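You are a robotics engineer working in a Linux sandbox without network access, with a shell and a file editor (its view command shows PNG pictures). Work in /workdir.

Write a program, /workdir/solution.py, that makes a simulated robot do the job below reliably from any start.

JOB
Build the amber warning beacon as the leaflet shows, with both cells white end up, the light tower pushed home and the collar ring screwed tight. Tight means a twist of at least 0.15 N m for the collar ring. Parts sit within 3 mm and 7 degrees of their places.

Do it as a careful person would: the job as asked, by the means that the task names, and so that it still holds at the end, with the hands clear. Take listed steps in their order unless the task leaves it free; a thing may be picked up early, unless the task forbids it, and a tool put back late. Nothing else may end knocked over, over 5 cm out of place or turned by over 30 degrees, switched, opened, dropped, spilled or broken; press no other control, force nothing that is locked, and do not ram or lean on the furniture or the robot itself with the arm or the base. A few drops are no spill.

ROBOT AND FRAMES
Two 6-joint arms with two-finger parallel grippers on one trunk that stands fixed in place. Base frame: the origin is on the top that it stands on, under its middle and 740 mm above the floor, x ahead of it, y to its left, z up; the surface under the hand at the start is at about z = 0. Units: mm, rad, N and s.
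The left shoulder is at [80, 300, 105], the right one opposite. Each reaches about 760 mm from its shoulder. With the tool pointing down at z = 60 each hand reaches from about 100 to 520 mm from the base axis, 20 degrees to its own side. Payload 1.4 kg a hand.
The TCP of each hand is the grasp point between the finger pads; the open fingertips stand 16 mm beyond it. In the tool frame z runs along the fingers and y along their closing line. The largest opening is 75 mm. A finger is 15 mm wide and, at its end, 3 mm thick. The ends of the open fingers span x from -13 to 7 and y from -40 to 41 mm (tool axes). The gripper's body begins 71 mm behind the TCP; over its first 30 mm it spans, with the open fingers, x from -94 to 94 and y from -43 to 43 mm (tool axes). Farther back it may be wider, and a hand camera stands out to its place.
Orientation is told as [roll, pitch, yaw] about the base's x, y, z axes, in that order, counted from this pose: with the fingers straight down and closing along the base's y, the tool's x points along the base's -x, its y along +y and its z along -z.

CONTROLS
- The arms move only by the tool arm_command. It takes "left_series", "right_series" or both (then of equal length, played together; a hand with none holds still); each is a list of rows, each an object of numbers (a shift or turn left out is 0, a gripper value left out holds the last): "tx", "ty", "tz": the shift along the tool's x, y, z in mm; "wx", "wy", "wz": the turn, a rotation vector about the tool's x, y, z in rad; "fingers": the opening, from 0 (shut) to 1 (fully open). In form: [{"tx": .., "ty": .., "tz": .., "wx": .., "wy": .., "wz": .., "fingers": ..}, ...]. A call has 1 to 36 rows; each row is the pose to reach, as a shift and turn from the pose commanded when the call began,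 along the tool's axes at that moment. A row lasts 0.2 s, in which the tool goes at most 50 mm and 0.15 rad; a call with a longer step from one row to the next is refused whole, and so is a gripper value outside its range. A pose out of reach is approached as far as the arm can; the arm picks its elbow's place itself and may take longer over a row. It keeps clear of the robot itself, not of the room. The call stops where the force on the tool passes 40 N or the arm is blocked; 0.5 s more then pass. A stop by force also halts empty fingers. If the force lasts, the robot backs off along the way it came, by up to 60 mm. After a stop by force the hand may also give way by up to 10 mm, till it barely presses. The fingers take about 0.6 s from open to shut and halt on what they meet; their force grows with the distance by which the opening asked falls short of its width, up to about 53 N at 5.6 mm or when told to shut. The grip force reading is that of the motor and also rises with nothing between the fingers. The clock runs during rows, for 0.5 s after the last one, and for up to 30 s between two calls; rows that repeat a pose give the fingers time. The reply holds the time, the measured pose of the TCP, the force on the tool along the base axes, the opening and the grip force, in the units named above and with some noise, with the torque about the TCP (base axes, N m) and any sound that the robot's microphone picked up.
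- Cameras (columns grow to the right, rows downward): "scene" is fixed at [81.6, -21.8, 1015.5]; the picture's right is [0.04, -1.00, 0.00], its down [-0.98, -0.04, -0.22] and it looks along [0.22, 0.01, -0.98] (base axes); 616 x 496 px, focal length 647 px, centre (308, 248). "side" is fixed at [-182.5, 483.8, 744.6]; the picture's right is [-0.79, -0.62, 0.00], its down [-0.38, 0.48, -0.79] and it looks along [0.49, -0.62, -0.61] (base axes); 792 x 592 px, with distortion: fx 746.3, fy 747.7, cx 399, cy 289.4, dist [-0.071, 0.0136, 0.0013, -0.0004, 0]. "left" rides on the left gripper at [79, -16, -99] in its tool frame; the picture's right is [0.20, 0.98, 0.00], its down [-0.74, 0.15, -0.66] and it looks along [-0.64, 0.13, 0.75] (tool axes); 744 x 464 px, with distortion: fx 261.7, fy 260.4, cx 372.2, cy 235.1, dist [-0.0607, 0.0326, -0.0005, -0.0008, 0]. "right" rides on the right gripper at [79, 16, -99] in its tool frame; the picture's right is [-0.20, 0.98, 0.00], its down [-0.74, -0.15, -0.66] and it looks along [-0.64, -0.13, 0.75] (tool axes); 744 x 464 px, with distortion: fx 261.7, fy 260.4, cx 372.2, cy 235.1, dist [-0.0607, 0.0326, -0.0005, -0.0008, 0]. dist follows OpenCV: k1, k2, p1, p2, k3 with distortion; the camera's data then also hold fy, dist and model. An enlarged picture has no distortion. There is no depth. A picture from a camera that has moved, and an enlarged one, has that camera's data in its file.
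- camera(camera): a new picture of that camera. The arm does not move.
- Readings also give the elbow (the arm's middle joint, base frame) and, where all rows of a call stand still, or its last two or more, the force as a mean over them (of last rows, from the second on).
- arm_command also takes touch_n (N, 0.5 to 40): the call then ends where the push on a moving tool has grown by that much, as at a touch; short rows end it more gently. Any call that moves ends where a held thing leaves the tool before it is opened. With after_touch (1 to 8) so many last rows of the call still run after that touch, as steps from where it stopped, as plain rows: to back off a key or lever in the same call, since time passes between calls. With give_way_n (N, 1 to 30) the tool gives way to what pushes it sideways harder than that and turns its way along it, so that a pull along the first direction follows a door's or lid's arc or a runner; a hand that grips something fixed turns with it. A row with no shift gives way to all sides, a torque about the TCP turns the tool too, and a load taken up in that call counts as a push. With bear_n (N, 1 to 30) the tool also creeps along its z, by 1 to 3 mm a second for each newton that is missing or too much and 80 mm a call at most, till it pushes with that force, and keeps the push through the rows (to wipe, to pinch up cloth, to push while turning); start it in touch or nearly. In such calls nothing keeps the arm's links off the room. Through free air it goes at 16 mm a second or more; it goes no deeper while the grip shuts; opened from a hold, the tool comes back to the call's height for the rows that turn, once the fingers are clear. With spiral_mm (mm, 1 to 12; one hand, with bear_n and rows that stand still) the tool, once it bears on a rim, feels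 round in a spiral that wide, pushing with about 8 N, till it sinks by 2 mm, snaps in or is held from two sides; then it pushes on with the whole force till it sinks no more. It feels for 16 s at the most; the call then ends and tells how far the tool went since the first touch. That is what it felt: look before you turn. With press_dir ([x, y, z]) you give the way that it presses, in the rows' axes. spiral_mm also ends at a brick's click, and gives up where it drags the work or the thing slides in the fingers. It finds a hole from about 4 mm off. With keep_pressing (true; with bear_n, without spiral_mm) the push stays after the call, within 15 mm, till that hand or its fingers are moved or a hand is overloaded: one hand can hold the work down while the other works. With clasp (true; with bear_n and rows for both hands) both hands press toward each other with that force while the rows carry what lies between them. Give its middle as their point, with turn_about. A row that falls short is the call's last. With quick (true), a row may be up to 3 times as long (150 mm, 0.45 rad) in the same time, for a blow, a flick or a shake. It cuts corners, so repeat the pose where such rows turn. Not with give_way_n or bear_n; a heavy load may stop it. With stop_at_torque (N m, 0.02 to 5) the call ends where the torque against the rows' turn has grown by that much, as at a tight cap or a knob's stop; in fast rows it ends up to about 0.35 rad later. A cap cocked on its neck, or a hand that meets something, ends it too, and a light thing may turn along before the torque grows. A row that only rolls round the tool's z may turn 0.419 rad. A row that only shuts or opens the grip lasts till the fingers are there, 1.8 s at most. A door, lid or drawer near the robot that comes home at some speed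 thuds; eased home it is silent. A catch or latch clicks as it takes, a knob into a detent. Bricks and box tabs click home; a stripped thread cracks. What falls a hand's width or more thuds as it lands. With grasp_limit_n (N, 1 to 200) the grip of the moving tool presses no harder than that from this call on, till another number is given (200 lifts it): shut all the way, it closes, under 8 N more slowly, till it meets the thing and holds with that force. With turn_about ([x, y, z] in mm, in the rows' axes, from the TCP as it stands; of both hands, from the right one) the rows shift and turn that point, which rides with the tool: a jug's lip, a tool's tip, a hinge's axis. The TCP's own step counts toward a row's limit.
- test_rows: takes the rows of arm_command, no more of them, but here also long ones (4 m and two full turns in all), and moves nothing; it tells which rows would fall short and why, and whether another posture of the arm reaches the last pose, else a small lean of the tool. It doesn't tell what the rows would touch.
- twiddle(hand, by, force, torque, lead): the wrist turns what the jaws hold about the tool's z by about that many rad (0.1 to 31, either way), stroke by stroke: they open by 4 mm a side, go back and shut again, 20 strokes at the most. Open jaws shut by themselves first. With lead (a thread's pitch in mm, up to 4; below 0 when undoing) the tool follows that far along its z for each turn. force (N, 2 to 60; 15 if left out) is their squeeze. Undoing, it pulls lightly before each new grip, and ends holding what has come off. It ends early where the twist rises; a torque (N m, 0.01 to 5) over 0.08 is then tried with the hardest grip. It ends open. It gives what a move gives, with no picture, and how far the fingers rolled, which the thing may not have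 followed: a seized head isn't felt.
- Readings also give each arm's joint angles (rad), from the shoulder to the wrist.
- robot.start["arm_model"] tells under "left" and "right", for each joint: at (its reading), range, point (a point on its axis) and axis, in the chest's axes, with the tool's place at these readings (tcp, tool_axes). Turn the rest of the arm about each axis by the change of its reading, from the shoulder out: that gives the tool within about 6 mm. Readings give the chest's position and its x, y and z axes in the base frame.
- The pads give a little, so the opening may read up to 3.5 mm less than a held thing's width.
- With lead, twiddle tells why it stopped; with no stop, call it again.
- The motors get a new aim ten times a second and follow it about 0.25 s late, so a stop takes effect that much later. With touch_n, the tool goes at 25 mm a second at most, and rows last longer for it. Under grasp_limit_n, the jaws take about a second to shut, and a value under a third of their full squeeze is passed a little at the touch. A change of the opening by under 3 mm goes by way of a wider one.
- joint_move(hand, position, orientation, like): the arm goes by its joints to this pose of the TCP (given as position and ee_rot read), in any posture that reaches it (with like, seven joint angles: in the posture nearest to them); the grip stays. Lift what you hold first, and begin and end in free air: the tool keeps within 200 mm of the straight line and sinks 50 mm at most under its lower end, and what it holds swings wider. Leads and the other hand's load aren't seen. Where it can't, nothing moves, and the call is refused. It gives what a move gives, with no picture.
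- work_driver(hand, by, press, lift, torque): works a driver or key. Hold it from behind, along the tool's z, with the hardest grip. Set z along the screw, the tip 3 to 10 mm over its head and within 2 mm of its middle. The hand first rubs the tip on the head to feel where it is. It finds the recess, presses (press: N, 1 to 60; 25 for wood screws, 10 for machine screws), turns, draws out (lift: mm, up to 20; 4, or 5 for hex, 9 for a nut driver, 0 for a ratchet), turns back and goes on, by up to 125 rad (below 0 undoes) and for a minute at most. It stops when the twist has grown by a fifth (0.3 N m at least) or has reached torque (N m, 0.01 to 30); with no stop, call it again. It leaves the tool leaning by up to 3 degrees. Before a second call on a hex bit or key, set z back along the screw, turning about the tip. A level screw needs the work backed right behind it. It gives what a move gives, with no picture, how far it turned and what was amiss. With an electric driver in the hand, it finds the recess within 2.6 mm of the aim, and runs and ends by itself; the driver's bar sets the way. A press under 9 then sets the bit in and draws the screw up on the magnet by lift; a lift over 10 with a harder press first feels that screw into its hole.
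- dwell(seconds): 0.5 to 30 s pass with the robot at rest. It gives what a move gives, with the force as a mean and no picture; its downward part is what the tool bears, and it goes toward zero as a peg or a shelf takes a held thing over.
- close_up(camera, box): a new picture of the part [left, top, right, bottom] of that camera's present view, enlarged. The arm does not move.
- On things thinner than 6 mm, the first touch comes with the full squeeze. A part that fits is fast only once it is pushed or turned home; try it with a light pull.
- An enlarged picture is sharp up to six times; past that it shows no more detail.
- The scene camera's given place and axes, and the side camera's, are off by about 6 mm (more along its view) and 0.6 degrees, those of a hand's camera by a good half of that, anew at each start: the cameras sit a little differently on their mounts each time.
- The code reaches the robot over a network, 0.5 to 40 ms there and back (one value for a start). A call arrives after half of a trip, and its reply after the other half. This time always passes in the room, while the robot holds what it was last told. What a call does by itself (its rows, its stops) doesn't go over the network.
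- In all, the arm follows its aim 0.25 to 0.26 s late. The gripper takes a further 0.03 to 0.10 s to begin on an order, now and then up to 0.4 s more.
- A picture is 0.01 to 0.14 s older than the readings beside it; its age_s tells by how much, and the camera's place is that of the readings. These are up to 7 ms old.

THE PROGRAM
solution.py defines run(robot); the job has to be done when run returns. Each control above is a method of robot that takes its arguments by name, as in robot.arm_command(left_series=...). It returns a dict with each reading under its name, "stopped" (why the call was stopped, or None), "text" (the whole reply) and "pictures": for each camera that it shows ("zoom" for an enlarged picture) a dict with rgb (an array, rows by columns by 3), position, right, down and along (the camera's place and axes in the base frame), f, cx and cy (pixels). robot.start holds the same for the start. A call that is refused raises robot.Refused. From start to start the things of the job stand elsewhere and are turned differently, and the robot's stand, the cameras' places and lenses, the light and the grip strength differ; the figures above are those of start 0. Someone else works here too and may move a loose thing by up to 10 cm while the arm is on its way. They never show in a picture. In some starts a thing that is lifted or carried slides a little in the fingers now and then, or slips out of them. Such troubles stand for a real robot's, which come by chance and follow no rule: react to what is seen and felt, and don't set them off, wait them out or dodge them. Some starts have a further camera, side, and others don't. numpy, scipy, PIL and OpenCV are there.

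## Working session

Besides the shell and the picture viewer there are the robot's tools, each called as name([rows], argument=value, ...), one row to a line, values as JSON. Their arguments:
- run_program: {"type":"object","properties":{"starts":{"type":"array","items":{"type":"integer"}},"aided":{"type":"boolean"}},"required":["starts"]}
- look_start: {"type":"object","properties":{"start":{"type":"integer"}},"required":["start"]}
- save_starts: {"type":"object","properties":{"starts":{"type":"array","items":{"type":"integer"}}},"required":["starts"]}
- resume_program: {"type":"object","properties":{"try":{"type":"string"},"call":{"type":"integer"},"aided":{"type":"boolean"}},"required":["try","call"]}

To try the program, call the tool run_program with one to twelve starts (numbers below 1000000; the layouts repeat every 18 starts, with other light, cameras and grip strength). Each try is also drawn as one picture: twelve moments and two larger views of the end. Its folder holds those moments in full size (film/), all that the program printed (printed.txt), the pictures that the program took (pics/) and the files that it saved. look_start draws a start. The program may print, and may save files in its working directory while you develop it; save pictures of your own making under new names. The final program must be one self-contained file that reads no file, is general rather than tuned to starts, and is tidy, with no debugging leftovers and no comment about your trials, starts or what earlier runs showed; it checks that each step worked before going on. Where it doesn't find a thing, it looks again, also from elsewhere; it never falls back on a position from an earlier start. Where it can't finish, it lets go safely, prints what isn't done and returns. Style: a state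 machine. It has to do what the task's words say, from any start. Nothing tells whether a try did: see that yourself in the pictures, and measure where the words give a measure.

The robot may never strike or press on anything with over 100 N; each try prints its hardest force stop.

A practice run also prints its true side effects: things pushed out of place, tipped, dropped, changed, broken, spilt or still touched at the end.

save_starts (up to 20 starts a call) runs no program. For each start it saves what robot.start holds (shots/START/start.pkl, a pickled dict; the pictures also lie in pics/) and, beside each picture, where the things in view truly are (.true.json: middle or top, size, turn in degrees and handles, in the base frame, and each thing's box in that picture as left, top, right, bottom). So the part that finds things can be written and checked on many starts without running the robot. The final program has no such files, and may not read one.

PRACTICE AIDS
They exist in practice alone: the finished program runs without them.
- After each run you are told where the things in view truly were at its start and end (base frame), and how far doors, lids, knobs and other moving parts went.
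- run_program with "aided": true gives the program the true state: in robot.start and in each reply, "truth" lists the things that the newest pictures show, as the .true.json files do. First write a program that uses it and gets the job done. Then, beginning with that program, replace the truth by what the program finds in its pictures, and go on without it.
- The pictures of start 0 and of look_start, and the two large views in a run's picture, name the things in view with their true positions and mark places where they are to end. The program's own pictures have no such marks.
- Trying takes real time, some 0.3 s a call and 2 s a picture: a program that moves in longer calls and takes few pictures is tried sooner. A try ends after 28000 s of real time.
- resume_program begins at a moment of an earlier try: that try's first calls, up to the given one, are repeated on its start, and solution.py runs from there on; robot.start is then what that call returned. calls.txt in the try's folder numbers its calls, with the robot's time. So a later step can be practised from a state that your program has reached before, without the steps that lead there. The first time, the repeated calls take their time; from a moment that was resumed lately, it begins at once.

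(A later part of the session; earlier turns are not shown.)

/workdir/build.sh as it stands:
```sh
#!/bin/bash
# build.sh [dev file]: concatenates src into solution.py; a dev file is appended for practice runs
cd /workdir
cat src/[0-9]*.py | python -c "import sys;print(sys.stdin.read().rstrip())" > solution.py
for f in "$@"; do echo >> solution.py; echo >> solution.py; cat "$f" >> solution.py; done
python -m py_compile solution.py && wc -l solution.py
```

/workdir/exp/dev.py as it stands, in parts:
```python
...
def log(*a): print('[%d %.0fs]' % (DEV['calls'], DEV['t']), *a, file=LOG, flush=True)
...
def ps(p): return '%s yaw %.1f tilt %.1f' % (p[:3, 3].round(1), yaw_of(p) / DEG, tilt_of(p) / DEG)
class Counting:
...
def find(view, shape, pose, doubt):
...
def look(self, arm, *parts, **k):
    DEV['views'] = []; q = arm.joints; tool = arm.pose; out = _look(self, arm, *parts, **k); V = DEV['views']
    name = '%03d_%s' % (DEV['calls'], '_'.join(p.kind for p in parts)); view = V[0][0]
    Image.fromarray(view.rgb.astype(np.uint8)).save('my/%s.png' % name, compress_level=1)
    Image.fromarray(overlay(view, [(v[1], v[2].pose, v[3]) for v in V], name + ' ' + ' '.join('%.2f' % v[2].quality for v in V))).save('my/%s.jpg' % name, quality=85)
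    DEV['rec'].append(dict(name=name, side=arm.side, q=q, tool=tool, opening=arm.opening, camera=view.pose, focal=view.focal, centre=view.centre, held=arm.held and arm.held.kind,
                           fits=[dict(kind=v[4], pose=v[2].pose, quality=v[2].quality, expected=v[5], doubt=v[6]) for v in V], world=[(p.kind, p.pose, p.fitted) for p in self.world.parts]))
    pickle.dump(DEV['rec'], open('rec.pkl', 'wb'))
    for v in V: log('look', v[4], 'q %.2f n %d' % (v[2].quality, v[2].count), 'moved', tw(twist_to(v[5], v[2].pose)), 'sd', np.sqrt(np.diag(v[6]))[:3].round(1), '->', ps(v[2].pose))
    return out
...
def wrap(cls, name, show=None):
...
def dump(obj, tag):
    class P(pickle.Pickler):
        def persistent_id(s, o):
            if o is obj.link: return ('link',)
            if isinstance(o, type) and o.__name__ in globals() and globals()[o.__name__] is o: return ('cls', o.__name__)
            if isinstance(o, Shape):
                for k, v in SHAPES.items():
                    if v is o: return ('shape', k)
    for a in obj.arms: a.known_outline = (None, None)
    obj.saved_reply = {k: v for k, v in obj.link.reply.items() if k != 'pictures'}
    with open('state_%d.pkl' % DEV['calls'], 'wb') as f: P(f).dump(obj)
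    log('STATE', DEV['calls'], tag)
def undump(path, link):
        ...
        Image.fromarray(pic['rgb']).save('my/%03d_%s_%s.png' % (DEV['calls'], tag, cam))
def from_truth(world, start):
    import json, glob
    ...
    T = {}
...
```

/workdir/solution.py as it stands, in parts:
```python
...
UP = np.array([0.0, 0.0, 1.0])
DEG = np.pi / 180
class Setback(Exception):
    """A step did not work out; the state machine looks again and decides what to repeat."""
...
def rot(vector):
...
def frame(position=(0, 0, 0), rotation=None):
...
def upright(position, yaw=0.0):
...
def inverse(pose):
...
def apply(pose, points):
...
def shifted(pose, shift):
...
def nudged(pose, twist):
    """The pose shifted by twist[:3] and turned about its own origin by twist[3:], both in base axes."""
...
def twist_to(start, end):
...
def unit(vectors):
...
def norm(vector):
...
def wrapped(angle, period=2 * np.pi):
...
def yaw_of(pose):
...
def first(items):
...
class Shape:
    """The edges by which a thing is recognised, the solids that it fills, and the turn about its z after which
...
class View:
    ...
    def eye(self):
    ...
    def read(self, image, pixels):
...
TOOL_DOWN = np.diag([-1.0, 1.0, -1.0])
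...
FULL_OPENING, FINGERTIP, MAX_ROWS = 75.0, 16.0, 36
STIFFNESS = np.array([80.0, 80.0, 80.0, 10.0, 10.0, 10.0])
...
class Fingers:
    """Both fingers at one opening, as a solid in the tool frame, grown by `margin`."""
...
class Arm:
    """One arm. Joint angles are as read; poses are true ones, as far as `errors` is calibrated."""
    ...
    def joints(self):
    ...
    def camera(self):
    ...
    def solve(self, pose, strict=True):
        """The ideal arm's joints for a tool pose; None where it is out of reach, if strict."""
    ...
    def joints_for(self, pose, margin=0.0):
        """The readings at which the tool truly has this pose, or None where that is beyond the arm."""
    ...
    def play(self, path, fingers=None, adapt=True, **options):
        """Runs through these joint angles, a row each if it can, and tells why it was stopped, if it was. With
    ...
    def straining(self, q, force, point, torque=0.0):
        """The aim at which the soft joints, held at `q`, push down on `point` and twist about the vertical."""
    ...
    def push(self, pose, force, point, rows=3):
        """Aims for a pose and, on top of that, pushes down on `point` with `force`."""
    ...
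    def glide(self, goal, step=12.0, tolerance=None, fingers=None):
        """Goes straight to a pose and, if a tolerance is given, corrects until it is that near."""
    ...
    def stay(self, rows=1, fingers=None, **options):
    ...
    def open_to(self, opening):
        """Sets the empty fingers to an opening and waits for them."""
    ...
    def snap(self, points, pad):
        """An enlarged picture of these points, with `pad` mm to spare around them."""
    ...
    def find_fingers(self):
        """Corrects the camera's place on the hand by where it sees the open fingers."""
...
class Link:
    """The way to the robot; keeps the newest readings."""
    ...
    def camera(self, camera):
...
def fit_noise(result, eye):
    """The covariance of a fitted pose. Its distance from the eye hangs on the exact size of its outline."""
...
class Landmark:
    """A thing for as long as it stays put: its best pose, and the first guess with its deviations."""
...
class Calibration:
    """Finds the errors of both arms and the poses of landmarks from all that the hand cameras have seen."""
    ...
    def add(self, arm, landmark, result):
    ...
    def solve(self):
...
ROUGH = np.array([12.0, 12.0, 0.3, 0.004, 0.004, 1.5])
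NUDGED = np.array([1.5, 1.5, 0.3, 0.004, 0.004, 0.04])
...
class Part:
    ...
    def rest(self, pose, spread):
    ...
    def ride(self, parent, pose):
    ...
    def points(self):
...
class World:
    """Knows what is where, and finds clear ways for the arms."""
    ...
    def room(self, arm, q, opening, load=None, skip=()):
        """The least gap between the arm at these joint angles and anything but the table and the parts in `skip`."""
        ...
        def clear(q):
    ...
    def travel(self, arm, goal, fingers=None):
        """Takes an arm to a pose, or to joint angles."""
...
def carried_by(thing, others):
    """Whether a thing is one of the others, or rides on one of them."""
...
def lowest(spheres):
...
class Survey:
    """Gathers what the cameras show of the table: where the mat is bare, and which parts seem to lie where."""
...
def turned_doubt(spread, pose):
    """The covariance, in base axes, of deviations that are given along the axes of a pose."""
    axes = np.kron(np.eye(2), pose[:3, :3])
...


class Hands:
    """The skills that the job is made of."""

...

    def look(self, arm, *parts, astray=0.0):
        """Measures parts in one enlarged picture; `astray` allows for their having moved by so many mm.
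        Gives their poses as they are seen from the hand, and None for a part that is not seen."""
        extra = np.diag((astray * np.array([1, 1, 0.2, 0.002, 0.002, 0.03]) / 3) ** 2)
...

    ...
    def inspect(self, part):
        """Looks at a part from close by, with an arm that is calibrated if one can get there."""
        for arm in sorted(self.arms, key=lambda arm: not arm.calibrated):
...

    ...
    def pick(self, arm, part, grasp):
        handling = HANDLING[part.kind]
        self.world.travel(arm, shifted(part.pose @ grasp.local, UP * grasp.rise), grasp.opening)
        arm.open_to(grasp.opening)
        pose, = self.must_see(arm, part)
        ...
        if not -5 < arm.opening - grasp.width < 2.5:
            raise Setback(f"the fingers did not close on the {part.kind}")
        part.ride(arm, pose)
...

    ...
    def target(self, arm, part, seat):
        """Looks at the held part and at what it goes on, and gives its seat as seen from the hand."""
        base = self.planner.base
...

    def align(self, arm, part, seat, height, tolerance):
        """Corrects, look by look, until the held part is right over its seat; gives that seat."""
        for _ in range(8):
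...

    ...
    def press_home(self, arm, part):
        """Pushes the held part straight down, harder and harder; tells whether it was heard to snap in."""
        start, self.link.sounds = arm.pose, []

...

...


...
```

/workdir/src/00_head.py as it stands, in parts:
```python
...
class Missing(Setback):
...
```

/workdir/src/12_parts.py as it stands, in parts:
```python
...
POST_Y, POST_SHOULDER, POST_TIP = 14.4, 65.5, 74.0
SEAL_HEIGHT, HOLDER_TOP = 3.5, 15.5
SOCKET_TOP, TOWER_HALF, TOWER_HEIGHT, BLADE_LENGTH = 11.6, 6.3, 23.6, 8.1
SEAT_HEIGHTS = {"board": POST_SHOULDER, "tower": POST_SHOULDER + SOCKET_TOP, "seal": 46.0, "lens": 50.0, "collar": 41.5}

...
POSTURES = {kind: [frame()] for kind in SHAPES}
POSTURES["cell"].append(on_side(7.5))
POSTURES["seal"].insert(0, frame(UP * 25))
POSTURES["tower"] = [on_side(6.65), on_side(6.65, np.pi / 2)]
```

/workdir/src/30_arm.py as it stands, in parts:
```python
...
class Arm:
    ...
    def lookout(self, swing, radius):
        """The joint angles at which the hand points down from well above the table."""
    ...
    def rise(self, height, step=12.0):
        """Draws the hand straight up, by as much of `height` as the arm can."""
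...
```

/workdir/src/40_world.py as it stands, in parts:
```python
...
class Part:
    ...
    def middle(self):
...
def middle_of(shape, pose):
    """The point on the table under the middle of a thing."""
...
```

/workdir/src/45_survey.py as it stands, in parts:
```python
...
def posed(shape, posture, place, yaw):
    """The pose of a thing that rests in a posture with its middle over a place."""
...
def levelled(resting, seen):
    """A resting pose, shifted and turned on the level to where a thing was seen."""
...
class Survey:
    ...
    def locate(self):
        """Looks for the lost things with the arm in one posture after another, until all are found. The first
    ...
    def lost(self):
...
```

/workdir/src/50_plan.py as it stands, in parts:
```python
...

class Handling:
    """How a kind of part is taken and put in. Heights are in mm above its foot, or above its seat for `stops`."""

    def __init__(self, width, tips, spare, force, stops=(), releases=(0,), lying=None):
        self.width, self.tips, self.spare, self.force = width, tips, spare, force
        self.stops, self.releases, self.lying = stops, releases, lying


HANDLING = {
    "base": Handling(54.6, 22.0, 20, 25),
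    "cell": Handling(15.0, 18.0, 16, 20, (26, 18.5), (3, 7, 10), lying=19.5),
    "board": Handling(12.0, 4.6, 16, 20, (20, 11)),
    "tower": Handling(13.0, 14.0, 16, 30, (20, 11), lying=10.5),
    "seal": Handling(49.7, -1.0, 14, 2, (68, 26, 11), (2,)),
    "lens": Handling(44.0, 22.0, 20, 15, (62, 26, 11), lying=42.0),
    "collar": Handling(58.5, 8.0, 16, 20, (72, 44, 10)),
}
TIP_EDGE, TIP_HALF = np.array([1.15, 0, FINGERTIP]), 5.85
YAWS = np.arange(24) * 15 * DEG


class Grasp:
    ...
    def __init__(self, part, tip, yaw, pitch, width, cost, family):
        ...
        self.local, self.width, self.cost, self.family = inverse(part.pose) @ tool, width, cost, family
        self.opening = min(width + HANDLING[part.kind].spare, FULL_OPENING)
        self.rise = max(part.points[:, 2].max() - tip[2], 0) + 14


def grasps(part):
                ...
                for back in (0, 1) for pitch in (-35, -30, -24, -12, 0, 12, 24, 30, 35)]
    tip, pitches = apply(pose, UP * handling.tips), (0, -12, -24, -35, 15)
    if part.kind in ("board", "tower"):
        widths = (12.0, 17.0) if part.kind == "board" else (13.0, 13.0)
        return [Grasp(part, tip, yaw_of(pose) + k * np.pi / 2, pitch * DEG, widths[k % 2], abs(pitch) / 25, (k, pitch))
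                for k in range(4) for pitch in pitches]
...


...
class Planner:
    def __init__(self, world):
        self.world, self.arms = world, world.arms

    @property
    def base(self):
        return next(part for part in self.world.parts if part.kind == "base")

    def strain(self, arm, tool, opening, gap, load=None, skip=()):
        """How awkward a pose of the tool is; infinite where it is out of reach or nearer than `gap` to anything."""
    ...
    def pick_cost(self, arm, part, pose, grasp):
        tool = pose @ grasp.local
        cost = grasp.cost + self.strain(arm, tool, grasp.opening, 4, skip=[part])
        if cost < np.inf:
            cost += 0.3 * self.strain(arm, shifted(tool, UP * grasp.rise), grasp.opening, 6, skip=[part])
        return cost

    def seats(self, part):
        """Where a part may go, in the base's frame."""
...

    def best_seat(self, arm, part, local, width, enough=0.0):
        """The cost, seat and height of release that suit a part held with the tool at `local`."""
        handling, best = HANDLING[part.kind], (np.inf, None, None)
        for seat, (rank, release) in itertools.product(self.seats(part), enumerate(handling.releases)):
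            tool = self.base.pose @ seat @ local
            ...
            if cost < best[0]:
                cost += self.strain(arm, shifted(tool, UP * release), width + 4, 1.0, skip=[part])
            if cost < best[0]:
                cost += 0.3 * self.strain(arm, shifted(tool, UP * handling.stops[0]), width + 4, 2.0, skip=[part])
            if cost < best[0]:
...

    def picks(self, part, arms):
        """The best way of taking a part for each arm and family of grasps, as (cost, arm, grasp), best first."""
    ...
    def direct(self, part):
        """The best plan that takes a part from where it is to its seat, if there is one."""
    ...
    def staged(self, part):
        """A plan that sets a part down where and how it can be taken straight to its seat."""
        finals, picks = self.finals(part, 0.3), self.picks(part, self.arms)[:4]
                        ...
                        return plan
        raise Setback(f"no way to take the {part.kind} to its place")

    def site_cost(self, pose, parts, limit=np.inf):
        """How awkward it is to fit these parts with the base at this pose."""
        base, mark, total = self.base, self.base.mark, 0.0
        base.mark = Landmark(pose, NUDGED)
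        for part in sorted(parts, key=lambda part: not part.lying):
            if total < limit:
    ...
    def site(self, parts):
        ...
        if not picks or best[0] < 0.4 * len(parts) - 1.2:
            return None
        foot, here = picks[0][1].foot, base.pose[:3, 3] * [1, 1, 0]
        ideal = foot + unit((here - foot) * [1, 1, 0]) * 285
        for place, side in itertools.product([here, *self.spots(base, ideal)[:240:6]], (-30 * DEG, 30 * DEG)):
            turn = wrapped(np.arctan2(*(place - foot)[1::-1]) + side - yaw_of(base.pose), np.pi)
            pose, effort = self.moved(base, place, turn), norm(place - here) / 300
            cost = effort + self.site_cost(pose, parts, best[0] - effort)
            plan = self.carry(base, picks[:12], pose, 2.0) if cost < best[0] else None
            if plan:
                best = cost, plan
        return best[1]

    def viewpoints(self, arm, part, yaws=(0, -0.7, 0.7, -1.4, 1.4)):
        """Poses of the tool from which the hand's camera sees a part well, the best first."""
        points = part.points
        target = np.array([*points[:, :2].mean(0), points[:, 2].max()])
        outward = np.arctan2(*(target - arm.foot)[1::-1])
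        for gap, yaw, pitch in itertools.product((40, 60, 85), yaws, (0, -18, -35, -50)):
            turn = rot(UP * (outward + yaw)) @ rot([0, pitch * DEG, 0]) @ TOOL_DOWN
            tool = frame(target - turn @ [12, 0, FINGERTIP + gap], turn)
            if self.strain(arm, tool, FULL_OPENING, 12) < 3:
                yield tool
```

```bash
cd /workdir && python - <<'E'
def sub(path, old, new, count=1):
    s=open(path).read(); assert s.count(old)>=1,(path,old); open(path,'w').write(s.replace(old,new,count))
P='src/50_plan.py'
s=open(P).read()
a=s.index('class Handling:'); b=s.index('TIP_EDGE, TIP_HALF')
s=s[:a]+'''class Handling:
    """How a kind of part is taken and put in: its width, the height of the fingertips above its foot (`lying`: along
    it), how much wider the fingers open to take it and to leave it, and their force (0: they only touch it). On the
    way down it is lined up at the heights `stops` above its seat, and it is let go at one of `releases`."""

    def __init__(self, width, tips, spare, clear, force, stops=(), releases=(0,), lying=None):
        self.width, self.tips, self.spare, self.clear, self.force = width, tips, spare, clear, force
        self.stops, self.releases, self.lying = stops, releases, lying


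HANDLING = {
    "base": Handling(54.6, 22.0, 20, 20, 25),
    "cell": Handling(15.0, 18.0, 16, 4.5, 20, (26, 18.5), (3, 7, 10), lying=19.5),
    "board": Handling(12.0, 4.6, 16, 5, 20, (20, 11)),
    "tower": Handling(13.0, 14.0, 16, 5, 30, (20, 11), (3,), lying=10.5),
    "seal": Handling(49.7, -7.5, 14, 11, 0, (68, 26, 11), (8.2,)),
    "lens": Handling(44.0, 22.0, 20, 12, 15, (62, 26, 11), lying=42.0),
    "collar": Handling(58.5, 8.0, 16, 13, 20, (72, 44, 10), (1,)),
}
'''+s[b:]
open(P,'w').write(s)
sub(P,'''        self.opening = min(width + HANDLING[part.kind].spare, FULL_OPENING)
''','''        handling = HANDLING[part.kind]
        self.opening = min(width + (handling.clear if part.parent else handling.spare), FULL_OPENING)
''')
sub(P,'''    tip, pitches = apply(pose, UP * handling.tips), (0, -12, -24, -35, 15)
''','''    tip, pitches = apply(pose, UP * handling.tips), (0, -12, -24, -35, 15)
    if part.kind == "seal":
        tip[2] = max(tip[2], 1.3 + max(floor for floor in (-9, 0, HOLDER_TOP, 44.5) if floor < max(pose[2, 3], 0) + 3))
''')
sub(P,'''        self.world, self.arms = world, world.arms

    @property
    def base(self):
        return next(part for part in self.world.parts if part.kind == "base")
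''','''        self.world, self.arms, self.base = world, world.arms, world.base
''')
sub(P,'''        tool = pose @ grasp.local
        cost = grasp.cost + self.strain(arm, tool, grasp.opening, 4, skip=[part])
        if cost < np.inf:
            cost += 0.3 * self.strain(arm, shifted(tool, UP * grasp.rise), grasp.opening, 6, skip=[part])
''','''        tool, gap = pose @ grasp.local, 0.5 if part.parent else 3.0
        skip = [part, self.world.holder] if part.kind == "seal" and pose[2, 3] > 10 else [part]
        cost = grasp.cost + self.strain(arm, tool, grasp.opening, gap, skip=skip)
        if cost < np.inf:
            cost += 0.3 * self.strain(arm, shifted(tool, UP * grasp.rise), grasp.opening, 1.5 * gap, skip=skip)
''')
sub(P,'''    def best_seat(self, arm, part, local, width, enough=0.0):''','''    def best_seat(self, arm, part, local, width, enough=0.0, gap=1.0):''')
sub(P,'''        for seat, (rank, release) in itertools.product(self.seats(part), enumerate(handling.releases)):''','''        opening = min(width + handling.clear, FULL_OPENING)
        for seat, (rank, release) in itertools.product(self.seats(part), enumerate(handling.releases)):''')
sub(P,'''shifted(tool, UP * release), width + 4, 1.0, skip=[part])''','''shifted(tool, UP * release), opening, gap, skip=[part])''')
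sub(P,'''shifted(tool, UP * handling.stops[0]), width + 4, 2.0, skip=[part])''','''shifted(tool, UP * handling.stops[0]), opening, 2 * gap, skip=[part])''')
sub(P,'''        """A plan that sets a part down where and how it can be taken straight to its seat."""''','''        """A plan that sets a part down where and how it can be taken straight to its seat, if there is one."""''')
sub(P,'''        raise Setback(f"no way to take the {part.kind} to its place")
''','''        return None

    def aside(self, arm, part):
        """A free place at which the held part can be laid down as it is held, or nearly so."""
        spots = self.spots(part, arm.foot + unit((part.middle - arm.foot) * [1, 1, 0]) * 300)[:160:8]
        for drop, posture, place, yaw in itertools.product((0, 4, 10), POSTURES[part.kind], spots, YAWS):
            spot = posed(part.shape, posture, place, yaw)
            tool = shifted(spot, UP * drop) @ inverse(part.local)
            if self.strain(arm, tool, min(arm.opening + 8, FULL_OPENING), 3, skip=[part]) < 2:
                return shifted(spot, UP * drop)
        raise Setback(f"no place to lay the {part.kind} down")

    def astride(self, yaw, tips, base=None):
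        """The tool pointing down along the beacon's axis, with the fingertips at this height."""
        turn, base = rot(UP * yaw) @ TOOL_DOWN, self.base.pose if base is None else base
        return frame(apply(base, UP * tips) - turn @ TIP_EDGE, turn)

    def outward(self, arm):
        return float(np.arctan2(*(self.base.pose[:3, 3] - arm.foot)[1::-1]))

    def stroke(self, arm):
        """The longest run of yaws, in clockwise order, through which the hand can turn astride the beacon."""
        yaws = self.outward(arm) + np.arange(120, -121, -6) * DEG
        runs = itertools.groupby(yaws, lambda yaw: self.strain(arm, self.astride(yaw, 45), 72, 8, skip=[self.base]) < 3.5)
        return max((list(run) for free, run in runs if free), key=len, default=[])
''')
sub(P,'''        base, mark, total = self.base, self.base.mark, 0.0
        base.mark = Landmark(pose, NUDGED)
''','''        base, mark = self.base, self.base.mark
        base.mark = Landmark(pose, NUDGED)
        strokes = len(self.stroke(self.arms[0]))
        total = 4 * max(0, 1 - strokes / 34) if strokes > 15 else np.inf
''')
sub(P,'''        foot, here = picks[0][1].foot, base''','''        foot, here = self.arms[0].foot, base''')
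sub('src/12_parts.py','POSTURES["seal"].insert(0, frame(UP * 25))','POSTURES["seal"] = [frame(UP * z) for z in (25, 0, HOLDER_TOP)]')
sub('src/12_parts.py','"board": POST_SHOULDER, "tower": POST_SHOULDER + SOCKET_TOP','"board": 66.0, "tower": 66.0 + SOCKET_TOP')
E
cat > src/60_skills.py <<'E'
# ---------------------------------------------------------------- looking, taking and putting

MIN_QUALITY, RECOGNISED = 0.45, 0.55
GIVE = 0.23
GRIP_DOUBT = np.array([0.5, 0.3, 0.5, 0.015, 0.03, 0.015])
SLIP_DOUBT = np.array([2.5, 0.6, 2.5, 0.03, 0.12, 0.03])
SEAT_DOUBT = np.array([1.0, 1.0, 2.0, 0.04, 0.04, 0.04])


def turned_doubt(spread, pose):
    """The covariance, in base axes, of deviations that are given along the axes of a pose."""
    axes = np.kron(np.eye(2), pose[:3, :3])
    return (axes * spread ** 2) @ axes.T


class Hands:
    """The skills that the job is made of."""

    def __init__(self, link):
        self.link = link
        self.arms = [Arm(link, "right"), Arm(link, "left")]
        self.world, self.calibration = World(self.arms), Calibration(self.arms)
        self.planner, self.base = Planner(self.world), self.world.base
        self.grip, self.width = None, None

    def look(self, arm, *parts, astray=0.0):
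        """Measures parts in one enlarged picture; `astray` allows for their having moved by so many mm.
        Gives their poses as they are seen from the hand, and None for a part that is not seen."""
        extra = np.diag((astray * np.array([1, 1, 0.2, 0.002, 0.002, 0.03]) / 3) ** 2)
        doubts = {part: self.doubt(arm, part) + extra for part in parts}
        pad = 2 + 3 * np.sqrt(max(max(doubt[0, 0], doubt[1, 1]) for doubt in doubts.values()))
        view, tool = arm.snap(np.vstack([part.points for part in parts]), pad), arm.pose
        fingers, results = (Shape([], [Fingers(arm.opening, 1.2)]), tool), {}
        for part, doubt in doubts.items():
            view.screens = [fingers] + [(other.shape, other.pose) for other in self.world.parts if other is not part
                                        and other.margin < 5 and norm(other.middle - part.middle) < 100]
            expected = results[part.parent].pose @ part.local if part.parent in results else part.pose
            result = self.recognise(view, part, doubt) if part.rough else find(view, part.shape, expected, doubt)
            if result.quality >= (RECOGNISED if part.rough else MIN_QUALITY):
                results[part] = result
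        seen = {part: inverse(tool) @ result.pose for part, result in results.items()}
        for part, result in results.items():
            result.pose = arm.pose @ seen[part]
            if part is arm.held:
                seen[part] = self.update_grip(arm, result)
            elif part.mark is not None:
                shift = (result.pose - part.pose)[:2, 3]
                if shift @ np.linalg.solve((doubts[part] - extra)[:2, :2], shift) > 9:
                    part.rest(levelled(part.mark.guess, result.pose), NUDGED)
                self.calibration.add(arm, part.mark, result)
                part.margin = 0.0
        return [arm.pose @ seen[part] if part in seen else None for part in parts]

    def recognise(self, view, part, doubt):
        """Finds out how a part rests that only the fixed cameras have seen."""
        place = part.middle
        poses = [posed(part.shape, posture, place, yaw_of(part.pose @ inverse(posture))) for posture in POSTURES[part.kind]]
        result, pose = max(((find(view, part.shape, pose, doubt), pose) for pose in poses), key=lambda pair: pair[0].quality)
        pose = levelled(pose, result.pose)
        part.rest(shifted(pose, place - middle_of(part.shape, pose)), part.mark.spread)
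        return result

    def doubt(self, arm, part):
        if part.mark is not None:
            return self.calibration.doubt(arm, part.mark)
        return turned_doubt(SLIP_DOUBT, arm.pose) if part is arm.held else np.diag(SEAT_DOUBT ** 2)

    def update_grip(self, arm, result):
        """Weighs a sighting of the held part against how it was taken. A part that has slid is taken as seen, and
        so is one that is held too lightly to stay put."""
        tool = arm.pose
        prior, noise = turned_doubt(GRIP_DOUBT, tool), fit_noise(result, arm.camera[:3, 3])
        change = twist_to(tool @ self.grip, result.pose)
        weighed = np.linalg.solve(prior + noise, change)
        if change @ weighed > 20 or not HANDLING[arm.held.kind].force:
            self.grip = arm.held.local = inverse(tool) @ result.pose
        else:
            arm.held.local = inverse(tool) @ nudged(tool @ self.grip, prior @ weighed)
        return arm.held.local

    def must_see(self, arm, *parts):
        poses = self.look(arm, *parts)
        if any(pose is None for pose in poses):
            poses = self.look(arm, *parts, astray=15)
        for part, pose in zip(parts, poses):
            if pose is None:
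                raise Missing(part)
        return poses

    def inspect(self, part):
        """Looks at a part from close by, with an arm that is calibrated if one can get there."""
        for arm in sorted(self.arms, key=lambda arm: not arm.calibrated):
            tools = list(itertools.islice(self.planner.viewpoints(arm, part), 0, 6, 4))
            for tool in tools:
                self.world.travel(arm, tool, FULL_OPENING)
                if self.look(arm, part)[0] is not None:
                    return None if arm.calibrated else self.calibrate(arm, part)
            if tools:
                break
        raise Missing(part)

    def calibrate(self, arm, part):
        """Looks at a part from several sides."""
        for yaw in (-0.9, 0.9, 0.0):
            tool = next(self.planner.viewpoints(arm, part, [yaw]), None)
            if tool is not None:
                self.world.travel(arm, tool, FULL_OPENING)
                self.must_see(arm, part)
        arm.calibrated = True

    def pick(self, arm, part, grasp):
        self.world.travel(arm, shifted(part.pose @ grasp.local, UP * grasp.rise), grasp.opening)
        arm.open_to(grasp.opening)
        pose, = self.must_see(arm, part)
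        if norm(twist_to(arm.pose, shifted(pose @ grasp.local, UP * grasp.rise))[:3]) > 1.5:
            arm.glide(shifted(pose @ grasp.local, UP * grasp.rise), tolerance=2.0)
        arm.glide(shifted(pose @ grasp.local, UP * 4))
        pose, = self.must_see(arm, part)
        arm.glide(pose @ grasp.local, step=3, tolerance=0.8)
        pose, = self.must_see(arm, part)
        if part.mark is not None:
            pose = nudged(pose, 0.5 * twist_to(pose, part.pose))
        self.close(arm, grasp.width, HANDLING[part.kind].force)
        if not -5 < arm.opening - grasp.width < 2.5:
            arm.open_to(grasp.opening)
            raise Setback(f"the fingers did not close on the {part.kind}")
        part.ride(arm, pose)
        part.local[:3, 3] -= [0, apply(part.local, grasp.local[:3, 3])[1], 0]
        arm.held, self.grip, self.width = part, part.local, arm.opening
        arm.glide(shifted(arm.pose, UP * grasp.rise), step=8 if HANDLING[part.kind].force else 2)
        self.must_see(arm, part)

    def close(self, arm, width, force):
        """Closes the fingers on something this wide: with so much force, or else until they just press it."""
        arm.stay(2, width + 4.5)
        if force:
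            arm.stay(1, 0, grasp_limit_n=force)
        elif arm.stay(1, width - 1.3):
            arm.stay(1, width - 1.3)

    def holds(self, arm):
        """Whether the part that was taken is still between the fingers."""
        if HANDLING[arm.held.kind].force:
            return arm.opening > self.width - 4
        return self.look(arm, arm.held, astray=6)[0] is not None

    def release(self, arm, spare):
        """Opens the fingers by so much; the grip is let off before its limit is lifted."""
        opening, arm.held = min(arm.opening + spare, FULL_OPENING), None
        arm.stay(2, opening)
        arm.stay(1, opening, grasp_limit_n=NO_LIMIT)
        arm.open_to(opening)

    def withdraw(self, arm):
        """Draws the hand, with what it holds, straight up until it is above everything that is close to it."""
        load = arm.held and (arm.held.shape, arm.held.local)
        hand = self.world.hand(arm, arm.joints, arm.opening, load)
        near = [part for part in self.world.parts if not carried_by(part, [arm]) and not part.lost
                and norm(part.middle[:2] - arm.pose[:2, 3]) < 50]
        height = max([part.points[:, 2].max() for part in near], default=20) + 12 - lowest(hand)
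        if height > 0:
            arm.rise(height)

    def put_down(self, arm, spot):
        part = arm.held
        self.world.travel(arm, shifted(spot @ inverse(part.local), UP * 25))
        self.look(arm, part)
        arm.glide(shifted(spot @ inverse(part.local), UP * 4))
        arm.glide(shifted(spot @ inverse(part.local), -UP * 0.5), step=2)
        self.release(arm, min(HANDLING[part.kind].spare, 12))
        part.rest(spot, NUDGED * [2, 2, 1, 1, 1, 2])
        self.withdraw(arm)
        self.must_see(arm, part)

    def target(self, arm, part, seat):
        """Looks at the held part and at what it goes on, and gives its seat as seen from the hand."""
        if part.kind == "tower":
            board = self.world.part("board")
            _, pose, _ = self.must_see(arm, self.base, board, part)
            turn = np.pi * round((yaw_of(seat) - yaw_of(board.local)) / np.pi)
            return upright(apply(pose, UP * SOCKET_TOP), yaw_of(pose) + turn)
        return self.must_see(arm, self.base, part)[0] @ seat

    def align(self, arm, part, seat, height, tolerance):
        """Corrects, look by look, until the held part is right over its seat; gives that seat."""
        for _ in range(8):
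            target = self.target(arm, part, seat)
            twist = twist_to(part.pose, shifted(target, UP * height))
            lever = {"board": 14, "tower": 4}.get(part.kind, 0)
            if norm(twist[:2]) + lever * abs(twist[5]) < tolerance and abs(twist[2]) < 1.8 and norm(twist[3:5]) < 0.035:
                break
            goal = shifted(target, UP * height) @ inverse(part.local)
            if self.planner.strain(arm, goal, arm.opening, 0.2, skip=[part]) == np.inf:
                raise Setback(f"the {part.kind} has slid too far in the fingers")
            arm.glide(goal, step=5)
            tolerance *= 1.12
        return target

    def insert(self, arm, part, seat, release):
        """Lowers the held part, step by step and under the eye of the hand's camera, to `release` mm over its seat."""
        stops = HANDLING[part.kind].stops
        self.world.travel(arm, shifted(self.base.pose @ seat, UP * stops[0]) @ inverse(part.local))
        target = self.align(arm, part, seat, stops[0], 1.5)
        for height in stops[1:]:
            arm.glide(shifted(target, UP * height) @ inverse(part.local), step=5)
            target = self.align(arm, part, seat, height, 0.45 if height == stops[-1] else 0.9)
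        if part.kind == "seal":
            release = max(FINGERTIP - part.local[2, 3], 0) + 0.7
        arm.glide(shifted(target, UP * release) @ inverse(part.local), step=2)
        self.unsettle()

    def unsettle(self):
        """The base has been touched, and may stand a little differently now."""
        self.base.rest(levelled(self.base.mark.guess, self.base.pose), NUDGED)
        self.base.margin = 0.0

    def press_home(self, arm, part):
        """Pushes the held part straight down, harder and harder; tells whether it was heard to snap in."""
        start, self.link.sounds = arm.pose, []

        def level():
            return frame([*start[:2, 3], arm.pose[2, 3] - 0.5], start[:3, :3])

        for force in (3, 6, 8, 10, 12, 14, 17, 20):
            arm.push(level(), force, part.pose[:3, 3])
            if self.link.sounds:
                arm.push(level(), force + 4, part.pose[:3, 3])
                break
        arm.push(shifted(level(), UP * (0.5 + GIVE * force)), 0, part.pose[:3, 3])
        return any("snap" in sound or "click" in sound for sound in self.link.sounds)

    def set_on_thread(self, arm, part):
        """Lets the held collar sink until it rests on the thread."""
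        start = arm.pose
        for _ in range(3):
            arm.push(frame([*start[:2, 3], arm.pose[2, 3] - 1.5], start[:3, :3]), 2, part.pose[:3, 3], rows=2)
        arm.push(frame([*start[:2, 3], arm.pose[2, 3] + 0.5], start[:3, :3]), 0, part.pose[:3, 3], rows=1)

    def straddle(self, arm, yaw, tips, opening):
        """Brings the open fingers down on both sides of the beacon; gives the base's pose as seen from there."""
        outward, tool = self.planner.outward(arm), arm.pose
        height, now = tool[2, 3] - FINGERTIP, outward + wrapped(yaw_of(tool @ frame(rotation=TOOL_DOWN)) - outward)
        if norm(twist_to(tool, self.planner.astride(now, height))[[0, 1, 3, 4]] * [1, 1, 50, 50]) < 6:
            arm.open_to(opening)
            yaws = np.linspace(now, yaw, int(abs(yaw - now) / (7.5 * DEG)) + 2)[1:]
            path = [arm.joints_for(self.planner.astride(between, height)) for between in yaws]
            if any(q is None for q in path) or arm.play(path):
                raise Setback(f"the {arm.side} hand could not turn about the beacon")
        else:
            top = max(part.points[:, 2].max() for part in self.world.parts if carried_by(part, [self.base]))
            self.withdraw(arm)
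            self.world.travel(arm, self.planner.astride(yaw, top + 8), opening)
            arm.open_to(opening)
        for tolerance in (None, 0.8) if arm.pose[2, 3] - FINGERTIP > tips + 10 else (0.8,):
            pose = upright(self.must_see(arm, self.base)[0][:3, 3])
            arm.glide(self.planner.astride(yaw, tips + (0 if tolerance else 8), pose), step=8, tolerance=tolerance)
        return pose

    def centre_seal(self, arm):
        """Closes the fingers lightly on the thread below the seal ring, which pushes it to the middle; twice, crosswise."""
        yaws = self.planner.stroke(arm)
        if len(yaws) < 12:
            raise Setback("no room to turn the hand about the beacon")
        for index in (max(len(yaws) // 2 - 7, 0), min(len(yaws) // 2 + 8, len(yaws) - 1)):
            self.straddle(arm, yaws[index], 41, 62)
            arm.stay(1, 0, grasp_limit_n=8)
            self.release(arm, 13)
            self.unsettle()
        arm.rise(34)


# ---------------------------------------------------------------- screwing the collar

FREE_PRESS, HARD_PRESS = 8.0, 21.0
SNUG, TIGHT, AMPLE = 0.08, 0.24, 0.34
COLLAR_HOME = 35.0


class Screwing:
    """Turns the collar stroke by stroke. The hand presses down so that the mat holds the base, and the twist is
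    told by how far the soft wrist trails its aim, less what it trails while the collar runs free."""

    def __init__(self, hands, arm):
        self.hands, self.arm, self.planner = hands, arm, hands.planner
        self.collar, self.base = hands.world.part("collar"), hands.base
        self.free_lags, self.turned, self.axis = [], 0.0, None

    def height(self):
        """Measures the collar; gives the height of its foot on the base."""
        base, collar = self.hands.must_see(self.arm, self.base, self.collar)
        self.collar.local = frame(UP * (inverse(base) @ collar)[2, 3])
        return self.collar.local[2, 3]

    def take(self, yaw):
        self.axis = self.hands.straddle(self.arm, yaw, self.collar.local[2, 3] + HANDLING["collar"].tips, 71)
        self.hands.close(self.arm, HANDLING["collar"].width, NO_LIMIT)
        if abs(self.arm.opening - HANDLING["collar"].width) > 4:
            self.leave()
            raise Setback("the fingers did not close on the collar")

    def leave(self):
        """Takes the press and the twist off, and lets go."""
        arm = self.arm
        yaw, tips = yaw_of(arm.pose @ frame(rotation=TOOL_DOWN)), arm.pose[2, 3] - FINGERTIP - self.axis[2, 3]
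        q = arm.joints_for(self.planner.astride(yaw, tips + 1, self.axis))
        arm.play([arm.joints if q is None else q] * 2, adapt=False)
        self.hands.release(arm, 13.5)
        self.hands.unsettle()

    def turn(self, yaws, press):
        """Turns through these yaws; gives the twist in N m by which the wrist then trails, clockwise."""
        arm, tips = self.arm, self.arm.pose[2, 3] - FINGERTIP - self.axis[2, 3] - 0.3
        path = [arm.joints_for(self.planner.astride(yaw, tips, self.axis)) for yaw in yaws]
        if any(q is None for q in path) or arm.play([arm.straining(q, press, self.axis[:3, 3]) for q in path], adapt=False):
            self.leave()
            raise Setback("the hand was stopped while it turned the collar")
        return STIFFNESS[5] * (arm.solve(arm.command, strict=False)[5] - arm.joints[5])

    def twist(self, lag):
        return lag - (np.median(self.free_lags) if len(self.free_lags) > 3 else 0.15)

    def yaws(self):
        yaws = self.planner.stroke(self.arm)
        if len(yaws) < 12:
            raise Setback("no room to turn the hand about the beacon")
        return yaws

    def run_down(self):
        """One stroke; tells whether the collar has begun to bind."""
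        yaws, binds = self.yaws(), False
        self.take(yaws[0])
        for piece in np.array_split(yaws[1:], round(len(yaws) / 6)):
            lag = self.turn(piece, FREE_PRESS if self.turned > np.pi else FREE_PRESS / 2)
            self.turned += len(piece) * 6 * DEG
            binds = self.twist(lag) > SNUG
            if binds:
                break
            self.free_lags.append(lag)
        self.leave()
        return binds

    def back_off(self):
        """Undoes the collar until it has dropped back to the start of the thread."""
        while self.turned > -np.pi / 2:
            yaws = self.yaws()[::-1]
            self.take(yaws[0])
            for piece in np.array_split(yaws[1:], 3):
                self.turn(piece, FREE_PRESS)
            self.leave()
            self.turned -= abs(yaws[-1] - yaws[0])
        self.turned = 0.0

    def tighten(self):
        """Turns on in small steps under a hard press; gives the twist that the collar has taken."""
        yaws, twists = self.yaws(), [0.0]
        start = yaws[max(len(yaws) // 2 - 5, 0)]
        self.take(start)
        for press in np.linspace(0, HARD_PRESS, 4)[1:]:
            self.turn([start] * 2, press)
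        for yaw in np.arange(start, max(start - 64 * DEG, yaws[-1]), -4 * DEG)[1:]:
            twists.append(self.twist(self.turn([yaw] * 2, HARD_PRESS)))
            if min(twists[-2:]) > AMPLE or sum(twist > TIGHT for twist in twists) > 4:
                break
        self.turn([yaw_of(self.arm.pose @ frame(rotation=TOOL_DOWN))] * 2, HARD_PRESS / 2)
        self.leave()
        return float(np.mean(twists[-2:]))
E
cat > src/70_job.py <<'E'
# ---------------------------------------------------------------- the job

EASY, PATIENCE = 2.8, 6


class Job:
    """The state machine. Each state is a method that gives the next one; `decide` picks the step that is due."""

    def __init__(self, robot):
        self.hands = Hands(Link(robot))
        self.world, self.planner, self.base = self.hands.world, self.hands.planner, self.hands.base
        self.survey = Survey(self.hands.link, self.world)
        self.screwing = Screwing(self.hands, self.world.arms[0])
        self.sited = self.tight = False
        self.placed, self.setback, self.tries = None, None, 0
        self.setbacks, self.stagings = collections.Counter(), collections.Counter()

    def run(self):
        state = self.begin
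        while state is not None:
            try:
                state = state()
            except Setback as setback:
                print(f"{state.__name__}: {setback}")
                stage = len(self.waiting), state.__name__
                self.setback = setback
                self.setbacks[stage] += 1
                state = self.recover if self.setbacks[stage] < PATIENCE else self.finish

    @property
    def waiting(self):
        """The parts that are still to be fitted, in the leaflet's order."""
        return [part for part in self.world.parts if part.kind in SEAT_HEIGHTS and not part.fitted]

    @property
    def due(self):
        """The part whose turn it is; of the two cells, one that is at hand."""
        alike = [part for part in self.waiting if part.kind == self.waiting[0].kind]
        return min(alike, key=lambda part: (part.lost, part.parent is None), default=None)

    @property
    def holding(self):
        return next((arm for arm in self.world.arms if arm.held), None)

    def begin(self):
        for arm in self.world.arms:
            arm.find_fingers()
        return self.decide

    def decide(self):
        due, arm = self.due, self.holding
        if arm and not self.base.lost:
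            return self.fit if arm.held is due and self.tries < 2 and not self.base.rough else self.set_aside
        if not arm and any(part.rough and not part.lost for part in self.world.parts):
            return self.measure
        if self.base.lost or (due and due.lost):
            return self.search
        if self.placed:
            return self.check
        if due is None:
            return self.finish if self.tight else self.screw
        return self.fetch if self.sited else self.site

    def search(self):
        self.survey.locate()
        for part in (self.base, self.due):
            if part and part.lost:
                raise Setback(f"the {part.kind} is nowhere to be seen")
        return self.decide

    def measure(self):
        """Looks from close by at one of the things that have only been seen from afar."""
        hand = self.world.arms[0].pose[:3, 3]
        part = min((part for part in self.world.parts if part.rough and not part.lost),
                   key=lambda part: (part is not self.base, norm(part.middle - hand)))
        try:
            self.hands.inspect(part)
        except Missing:
            if part is not self.world.holder:
                self.survey.refuted.append((part.kind, part.middle))
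                raise
            part.margin = 0.9 * ROUGH[0]
        return self.decide

    def site(self):
        """Sets the base where the hand can fit every part and turn the collar."""
        plan = None if self.world.part("tower").fitted else self.planner.site([p for p in self.waiting if not p.lost])
        if plan is None or self.carry_out(plan, self.base):
            self.sited = True
        return self.decide

    def fetch(self):
        """Takes the part that is due; if it cannot go to its seat as it lies, it is laid down better first."""
        part = self.due
        cost, plan = self.planner.direct(part)
        if cost > EASY and (plan is None or self.stagings[part] < 1):
            plan = self.planner.staged(part) or plan
        if plan is None or self.stagings[part] > PATIENCE:
            self.sited = False
            raise Setback(f"no way to take the {part.kind} to its place")
        if self.carry_out(plan, part) and plan.spot is not None:
            self.stagings[part] += 1
        return self.decide

    def carry_out(self, plan, part):
        """Takes a part as planned, and lays it down if the plan says so. An arm is calibrated before its first use."""
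        if not plan.arm.calibrated:
            self.hands.calibrate(plan.arm, part)
            return False
        self.tries = 0
        self.hands.pick(plan.arm, part, plan.grasp)
        if plan.spot is not None:
            self.hands.put_down(plan.arm, plan.spot)
        return True

    def set_aside(self):
        arm = self.holding
        self.sited &= arm.held is not self.base
        self.hands.put_down(arm, self.planner.aside(arm, arm.held))
        return self.decide

    def fit(self):
        hands, arm = self.hands, self.holding
        part = arm.held
        self.tries += 1
        cost, seat, release = self.planner.best_seat(arm, part, inverse(part.local), arm.opening, gap=0.4)
        if cost == np.inf:
            return self.set_aside
        self.placed = arm, part, seat
        hands.insert(arm, part, seat, release)
        if part.kind == "tower" and not hands.press_home(arm, part):
            raise Setback("the tower did not snap in")
        if part.kind == "collar":
            hands.set_on_thread(arm, part)
        hands.release(arm, HANDLING[part.kind].clear)
        part.ride(self.base, self.base.pose @ seat)
        if part.kind == "seal":
            hands.centre_seal(self.world.arms[0])
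        else:
            hands.withdraw(arm)
        return self.check

    def check(self):
        """Looks whether the part that was put in sits in its place; if it does not, it is taken again as it is."""
        (arm, part, seat), self.placed = self.placed, None
        base, pose = self.hands.must_see(arm, self.base, part)
        error = twist_to(base @ seat, pose)
        if norm(error[:2]) > 2.2 or abs(error[2]) > 2.5 or norm(error[3:5]) > 5 * DEG:
            part.local = inverse(base) @ pose
            raise Setback(f"the {part.kind} does not sit in its place")
        part.fitted = True
        return self.decide

    def screw(self):
        if not self.screwing.run_down():
            if self.screwing.turned > 10 * np.pi:
                raise Setback("the collar does not take the thread")
            self.screwing.height()
            return self.decide
        if self.screwing.height() > COLLAR_HOME + 2.5:
            self.screwing.back_off()
            raise Setback("the collar binds before it is home")
        return self.tighten

    def tighten(self):
        twist = self.screwing.tighten()
        self.tight = twist > TIGHT and abs(self.screwing.height() - COLLAR_HOME) < 2.5
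        if twist > 2 * SNUG and not self.tight:
            raise Setback("the collar is not tight yet")
        return self.decide

    def recover(self):
        """Takes stock after a setback: what has left the hand, what has gone missing; then the hand is drawn clear."""
        arm, missing = self.holding, getattr(self.setback, "part", None)
        if arm and not self.hands.holds(arm):
            part = arm.held
            over_seat = self.placed and norm(part.middle - self.base.middle) < 20
            pose = self.base.pose @ self.placed[2] if over_seat else part.pose
            self.hands.release(arm, HANDLING[part.kind].width + 4 - arm.opening)
            part.ride(self.base, pose)
            if not over_seat:
                self.lose(part)
        elif missing and not missing.fitted and not (arm and missing is arm.held):
            self.lose(missing)
        if self.placed and self.placed[1].parent is not self.base:
            self.placed = None
        for arm in self.world.arms:
            self.hands.withdraw(arm)
        return self.decide

    def lose(self, part):
        part.rest(part.pose, ROUGH)
        part.lost = True
        self.sited &= part is not self.base

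    def finish(self):
        """Lays down what is still held, takes the hands away, and tells how the job stands."""
        for step in (self.set_aside, self.retreat):
            try:
                if self.holding or step == self.retreat:
                    step()
            except Setback as setback:
                print(setback)
        undone = [f"fitting the {part.kind}" for part in self.waiting] + ["tightening the collar"] * (not self.tight)
        print("Not done: " + ", ".join(undone) if undone else "The beacon is built.")

    def retreat(self):
        for arm in self.world.arms:
            self.hands.withdraw(arm)
        arm = self.world.arms[0]
        self.world.travel(arm, max((arm.lookout(*lookout) for lookout in LOOKOUTS),
                                   key=lambda q: self.world.room(arm, q, FULL_OPENING)))


def run(robot):
    Job(robot).run()
E
sed -i 's/^SEAT_HEIGHTS = {"board"/SEAT_HEIGHTS = {"cell": WELL_FLOOR, "board"/' src/12_parts.py
python - <<'E'
s=open('/workdir/exp/dev.py').read()
s=s[:s.index('def from_truth')]
s=s.replace("    for a in obj.arms: a.known_outline = (None, None)\n","")
s=s.replace("if o is obj.link: return","if o is obj.hands.link: return").replace("obj.link.reply.items()","obj.hands.link.reply.items()")
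s=s.replace("    with open('state_%d.pkl' % DEV['calls'], 'wb') as f: P(f).dump(obj)\n","    keep = obj.survey.views, obj.survey.finds, obj.setback; obj.survey.views, obj.survey.finds, obj.setback = [], [], None\n    with open('state_%d.pkl' % DEV['calls'], 'wb') as f: P(f).dump(obj)\n    obj.survey.views, obj.survey.finds, obj.setback = keep\n")
s=s.replace("    Image.fromarray(view.rgb.astype(np.uint8)).save('my/%s.png' % name, compress_level=1)\n","")
s=s.replace("    pickle.dump(DEV['rec'], open('rec.pkl', 'wb'))\n","")
s+='''for n in ('pick', 'insert', 'align', 'put_down', 'inspect', 'calibrate', 'centre_seal', 'straddle'): wrap(Hands, n)
wrap(Hands, 'press_home', lambda s, r: r)
wrap(Arm, 'find_fingers', lambda s, r: r)
def showplan(p): return p and (p.arm.side, p.grasp.family, p.release, p.spot is not None and ps(p.spot))
wrap(Planner, 'direct', lambda s, r: (round(r[0], 2), showplan(r[1]))); wrap(Planner, 'staged', lambda s, r: showplan(r)); wrap(Planner, 'site', lambda s, r: showplan(r))
wrap(Screwing, 'height', lambda s, r: '%.1f turned %.0f' % (r, s.turned / DEG)); wrap(Screwing, 'tighten', lambda s, r: r)
_turn = Screwing.turn
def turn(self, yaws, press):
    r = _turn(self, yaws, press); log('turn %.0f press %.0f lag %.3f twist %.3f z %.1f' % (yaws[-1] / DEG, press, r, self.twist(r), self.arm.pose[2, 3])); return r
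Screwing.turn = turn
_scan = Survey.scan
def scan(self, camera, wide, marked, thorough):
    t0 = time.process_time(); before = self.lost(); _scan(self, camera, wide, marked, thorough)
    if before: log('scan', camera, 'cpu %.0f' % (time.process_time() - t0), 'found', [(p.kind, *p.middle[:2].round().astype(int).tolist(), max([round(float(f[0]), 2) for f in self.finds if f[1] == p.kind and norm(middle_of(p.shape, f[2]) - p.middle) < 5], default=0)) for p in before if not p.lost], 'lost', [p.kind for p in self.world.parts if p.lost])
Survey.scan = scan
def state(name):
    f = getattr(Job, name)
    def g(self):
        if name in ('site', 'fetch', 'fit', 'screw', 'tighten', 'search', 'check'): dump(self, name)
        log('==', name.upper(), self.due and self.due.kind)
        try: return f(self)
        except Setback as e: log('!! SETBACK', name, e, '|', ' < '.join('%s:%d' % (fr.name, fr.lineno) for fr in traceback.extract_tb(e.__traceback__)[::-1][:4])); raise
    g.__name__ = name; setattr(Job, name, g)
for n in ('search', 'measure', 'site', 'fetch', 'set_aside', 'fit', 'check', 'screw', 'tighten', 'recover', 'finish'): state(n)
RESUME = None
def run(robot):
    try:
        if RESUME:
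            job = undump(RESUME, Link(Counting(robot))); job.begin = job.decide
            job.hands.link.reply = {**job.saved_reply, **job.hands.link.reply}
        else: job = Job(Counting(robot))
        job.run()
    except Exception: log(traceback.format_exc()); print(traceback.format_exc()[-600:])
    pickle.dump(DEV['rec'], open('rec.pkl', 'wb')); log('END cpu %.0f' % time.process_time())
'''
open('/workdir/exp/dev.py','w').write(s)
E
./build.sh exp/dev.py && python -m pyflakes solution.py 2>&1 | head
```

```text
2253 solution.py
python3.13: No module named pyflakes
```

run_program(starts=[0])

```text
start 0: the program ran to its end; ended at 784 s after 609 calls; force stops 0; side effects: none; picture: runs/029_start0/film.png
truly, at the start (base frame, mm): beacon base middle [424.0, -110.0, 37.0], turned 5.0 degrees; blue cell middle [445.0, -30.0, 14.0], turned -137.0 degrees; blue cell middle [162.0, -1.0, 14.0], turned 59.0 degrees; round flasher board middle [424.0, 112.0, 6.0], turned -21.0 degrees; seal ring middle [268.0, 46.0, 27.0], turned 92.0 degrees; amber lens middle [313.0, -100.0, 31.0], turned 10.0 degrees; light tower middle [394.0, -206.0, 7.0], turned 144.0 degrees; collar ring middle [260.0, -204.0, 10.0], turned -178.0 degrees; flasher board middle [416.0, 314.0, 21.0], turned -90.0 degrees; flasher board middle [372.0, 314.0, 21.0], turned -90.0 degrees; flasher board middle [416.0, 266.0, 21.0], turned -90.0 degrees; flasher board middle [372.0, 266.0, 21.0], turned -90.0 degrees; parts holder middle [393.0, 290.0, 10.0], turned -90.0 degrees; red lens middle [388.0, 410.0, 22.0], turned -94.0 degrees; speaker middle [273.0, 290.0, 9.0], turned 90.0 degrees; light bar base middle [273.0, 455.0, 16.0], turned -90.0 degrees
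truly, at the end (base frame, mm): beacon base middle [332.0, -183.0, 37.0], turned -30.0 degrees; blue cell middle [324.0, -178.0, 52.0], turned -22.0 degrees; round flasher board middle [332.0, -183.0, 72.0], turned -29.0 degrees; seal ring middle [332.0, -183.0, 48.0], turned 20.0 degrees; amber lens middle [332.0, -183.0, 81.0], turned -29.0 degrees; collar ring middle [332.0, -183.0, 46.0], turned -147.0 degrees; flasher board middle [416.0, 314.0, 21.0], turned -90.0 degrees; flasher board middle [372.0, 314.0, 21.0], turned -90.0 degrees; flasher board middle [416.0, 266.0, 21.0], turned -90.0 degrees; flasher board middle [372.0, 266.0, 21.0], turned -90.0 degrees; parts holder middle [393.0, 290.0, 10.0], turned -90.0 degrees; red lens middle [388.0, 410.0, 22.0], turned -94.0 degrees; speaker middle [273.0, 290.0, 9.0], turned 90.0 degrees; light bar base middle [273.0, 455.0, 16.0], turned -90.0 degrees; parts holder middle [306.0, 47.0, 15.0], turned -88.0 degrees; leaflet middle [617.0, 455.0, 133.0], turned -90.0 degrees
fetch: the right hand ran into something
recover: the right hand ran into something
fit: the seal is not where it was expected
check: the seal is not where it was expected
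fetch: the right hand ran into something
recover: the right hand ran into something
screw: the collar binds before it is home
The beacon is built.
```

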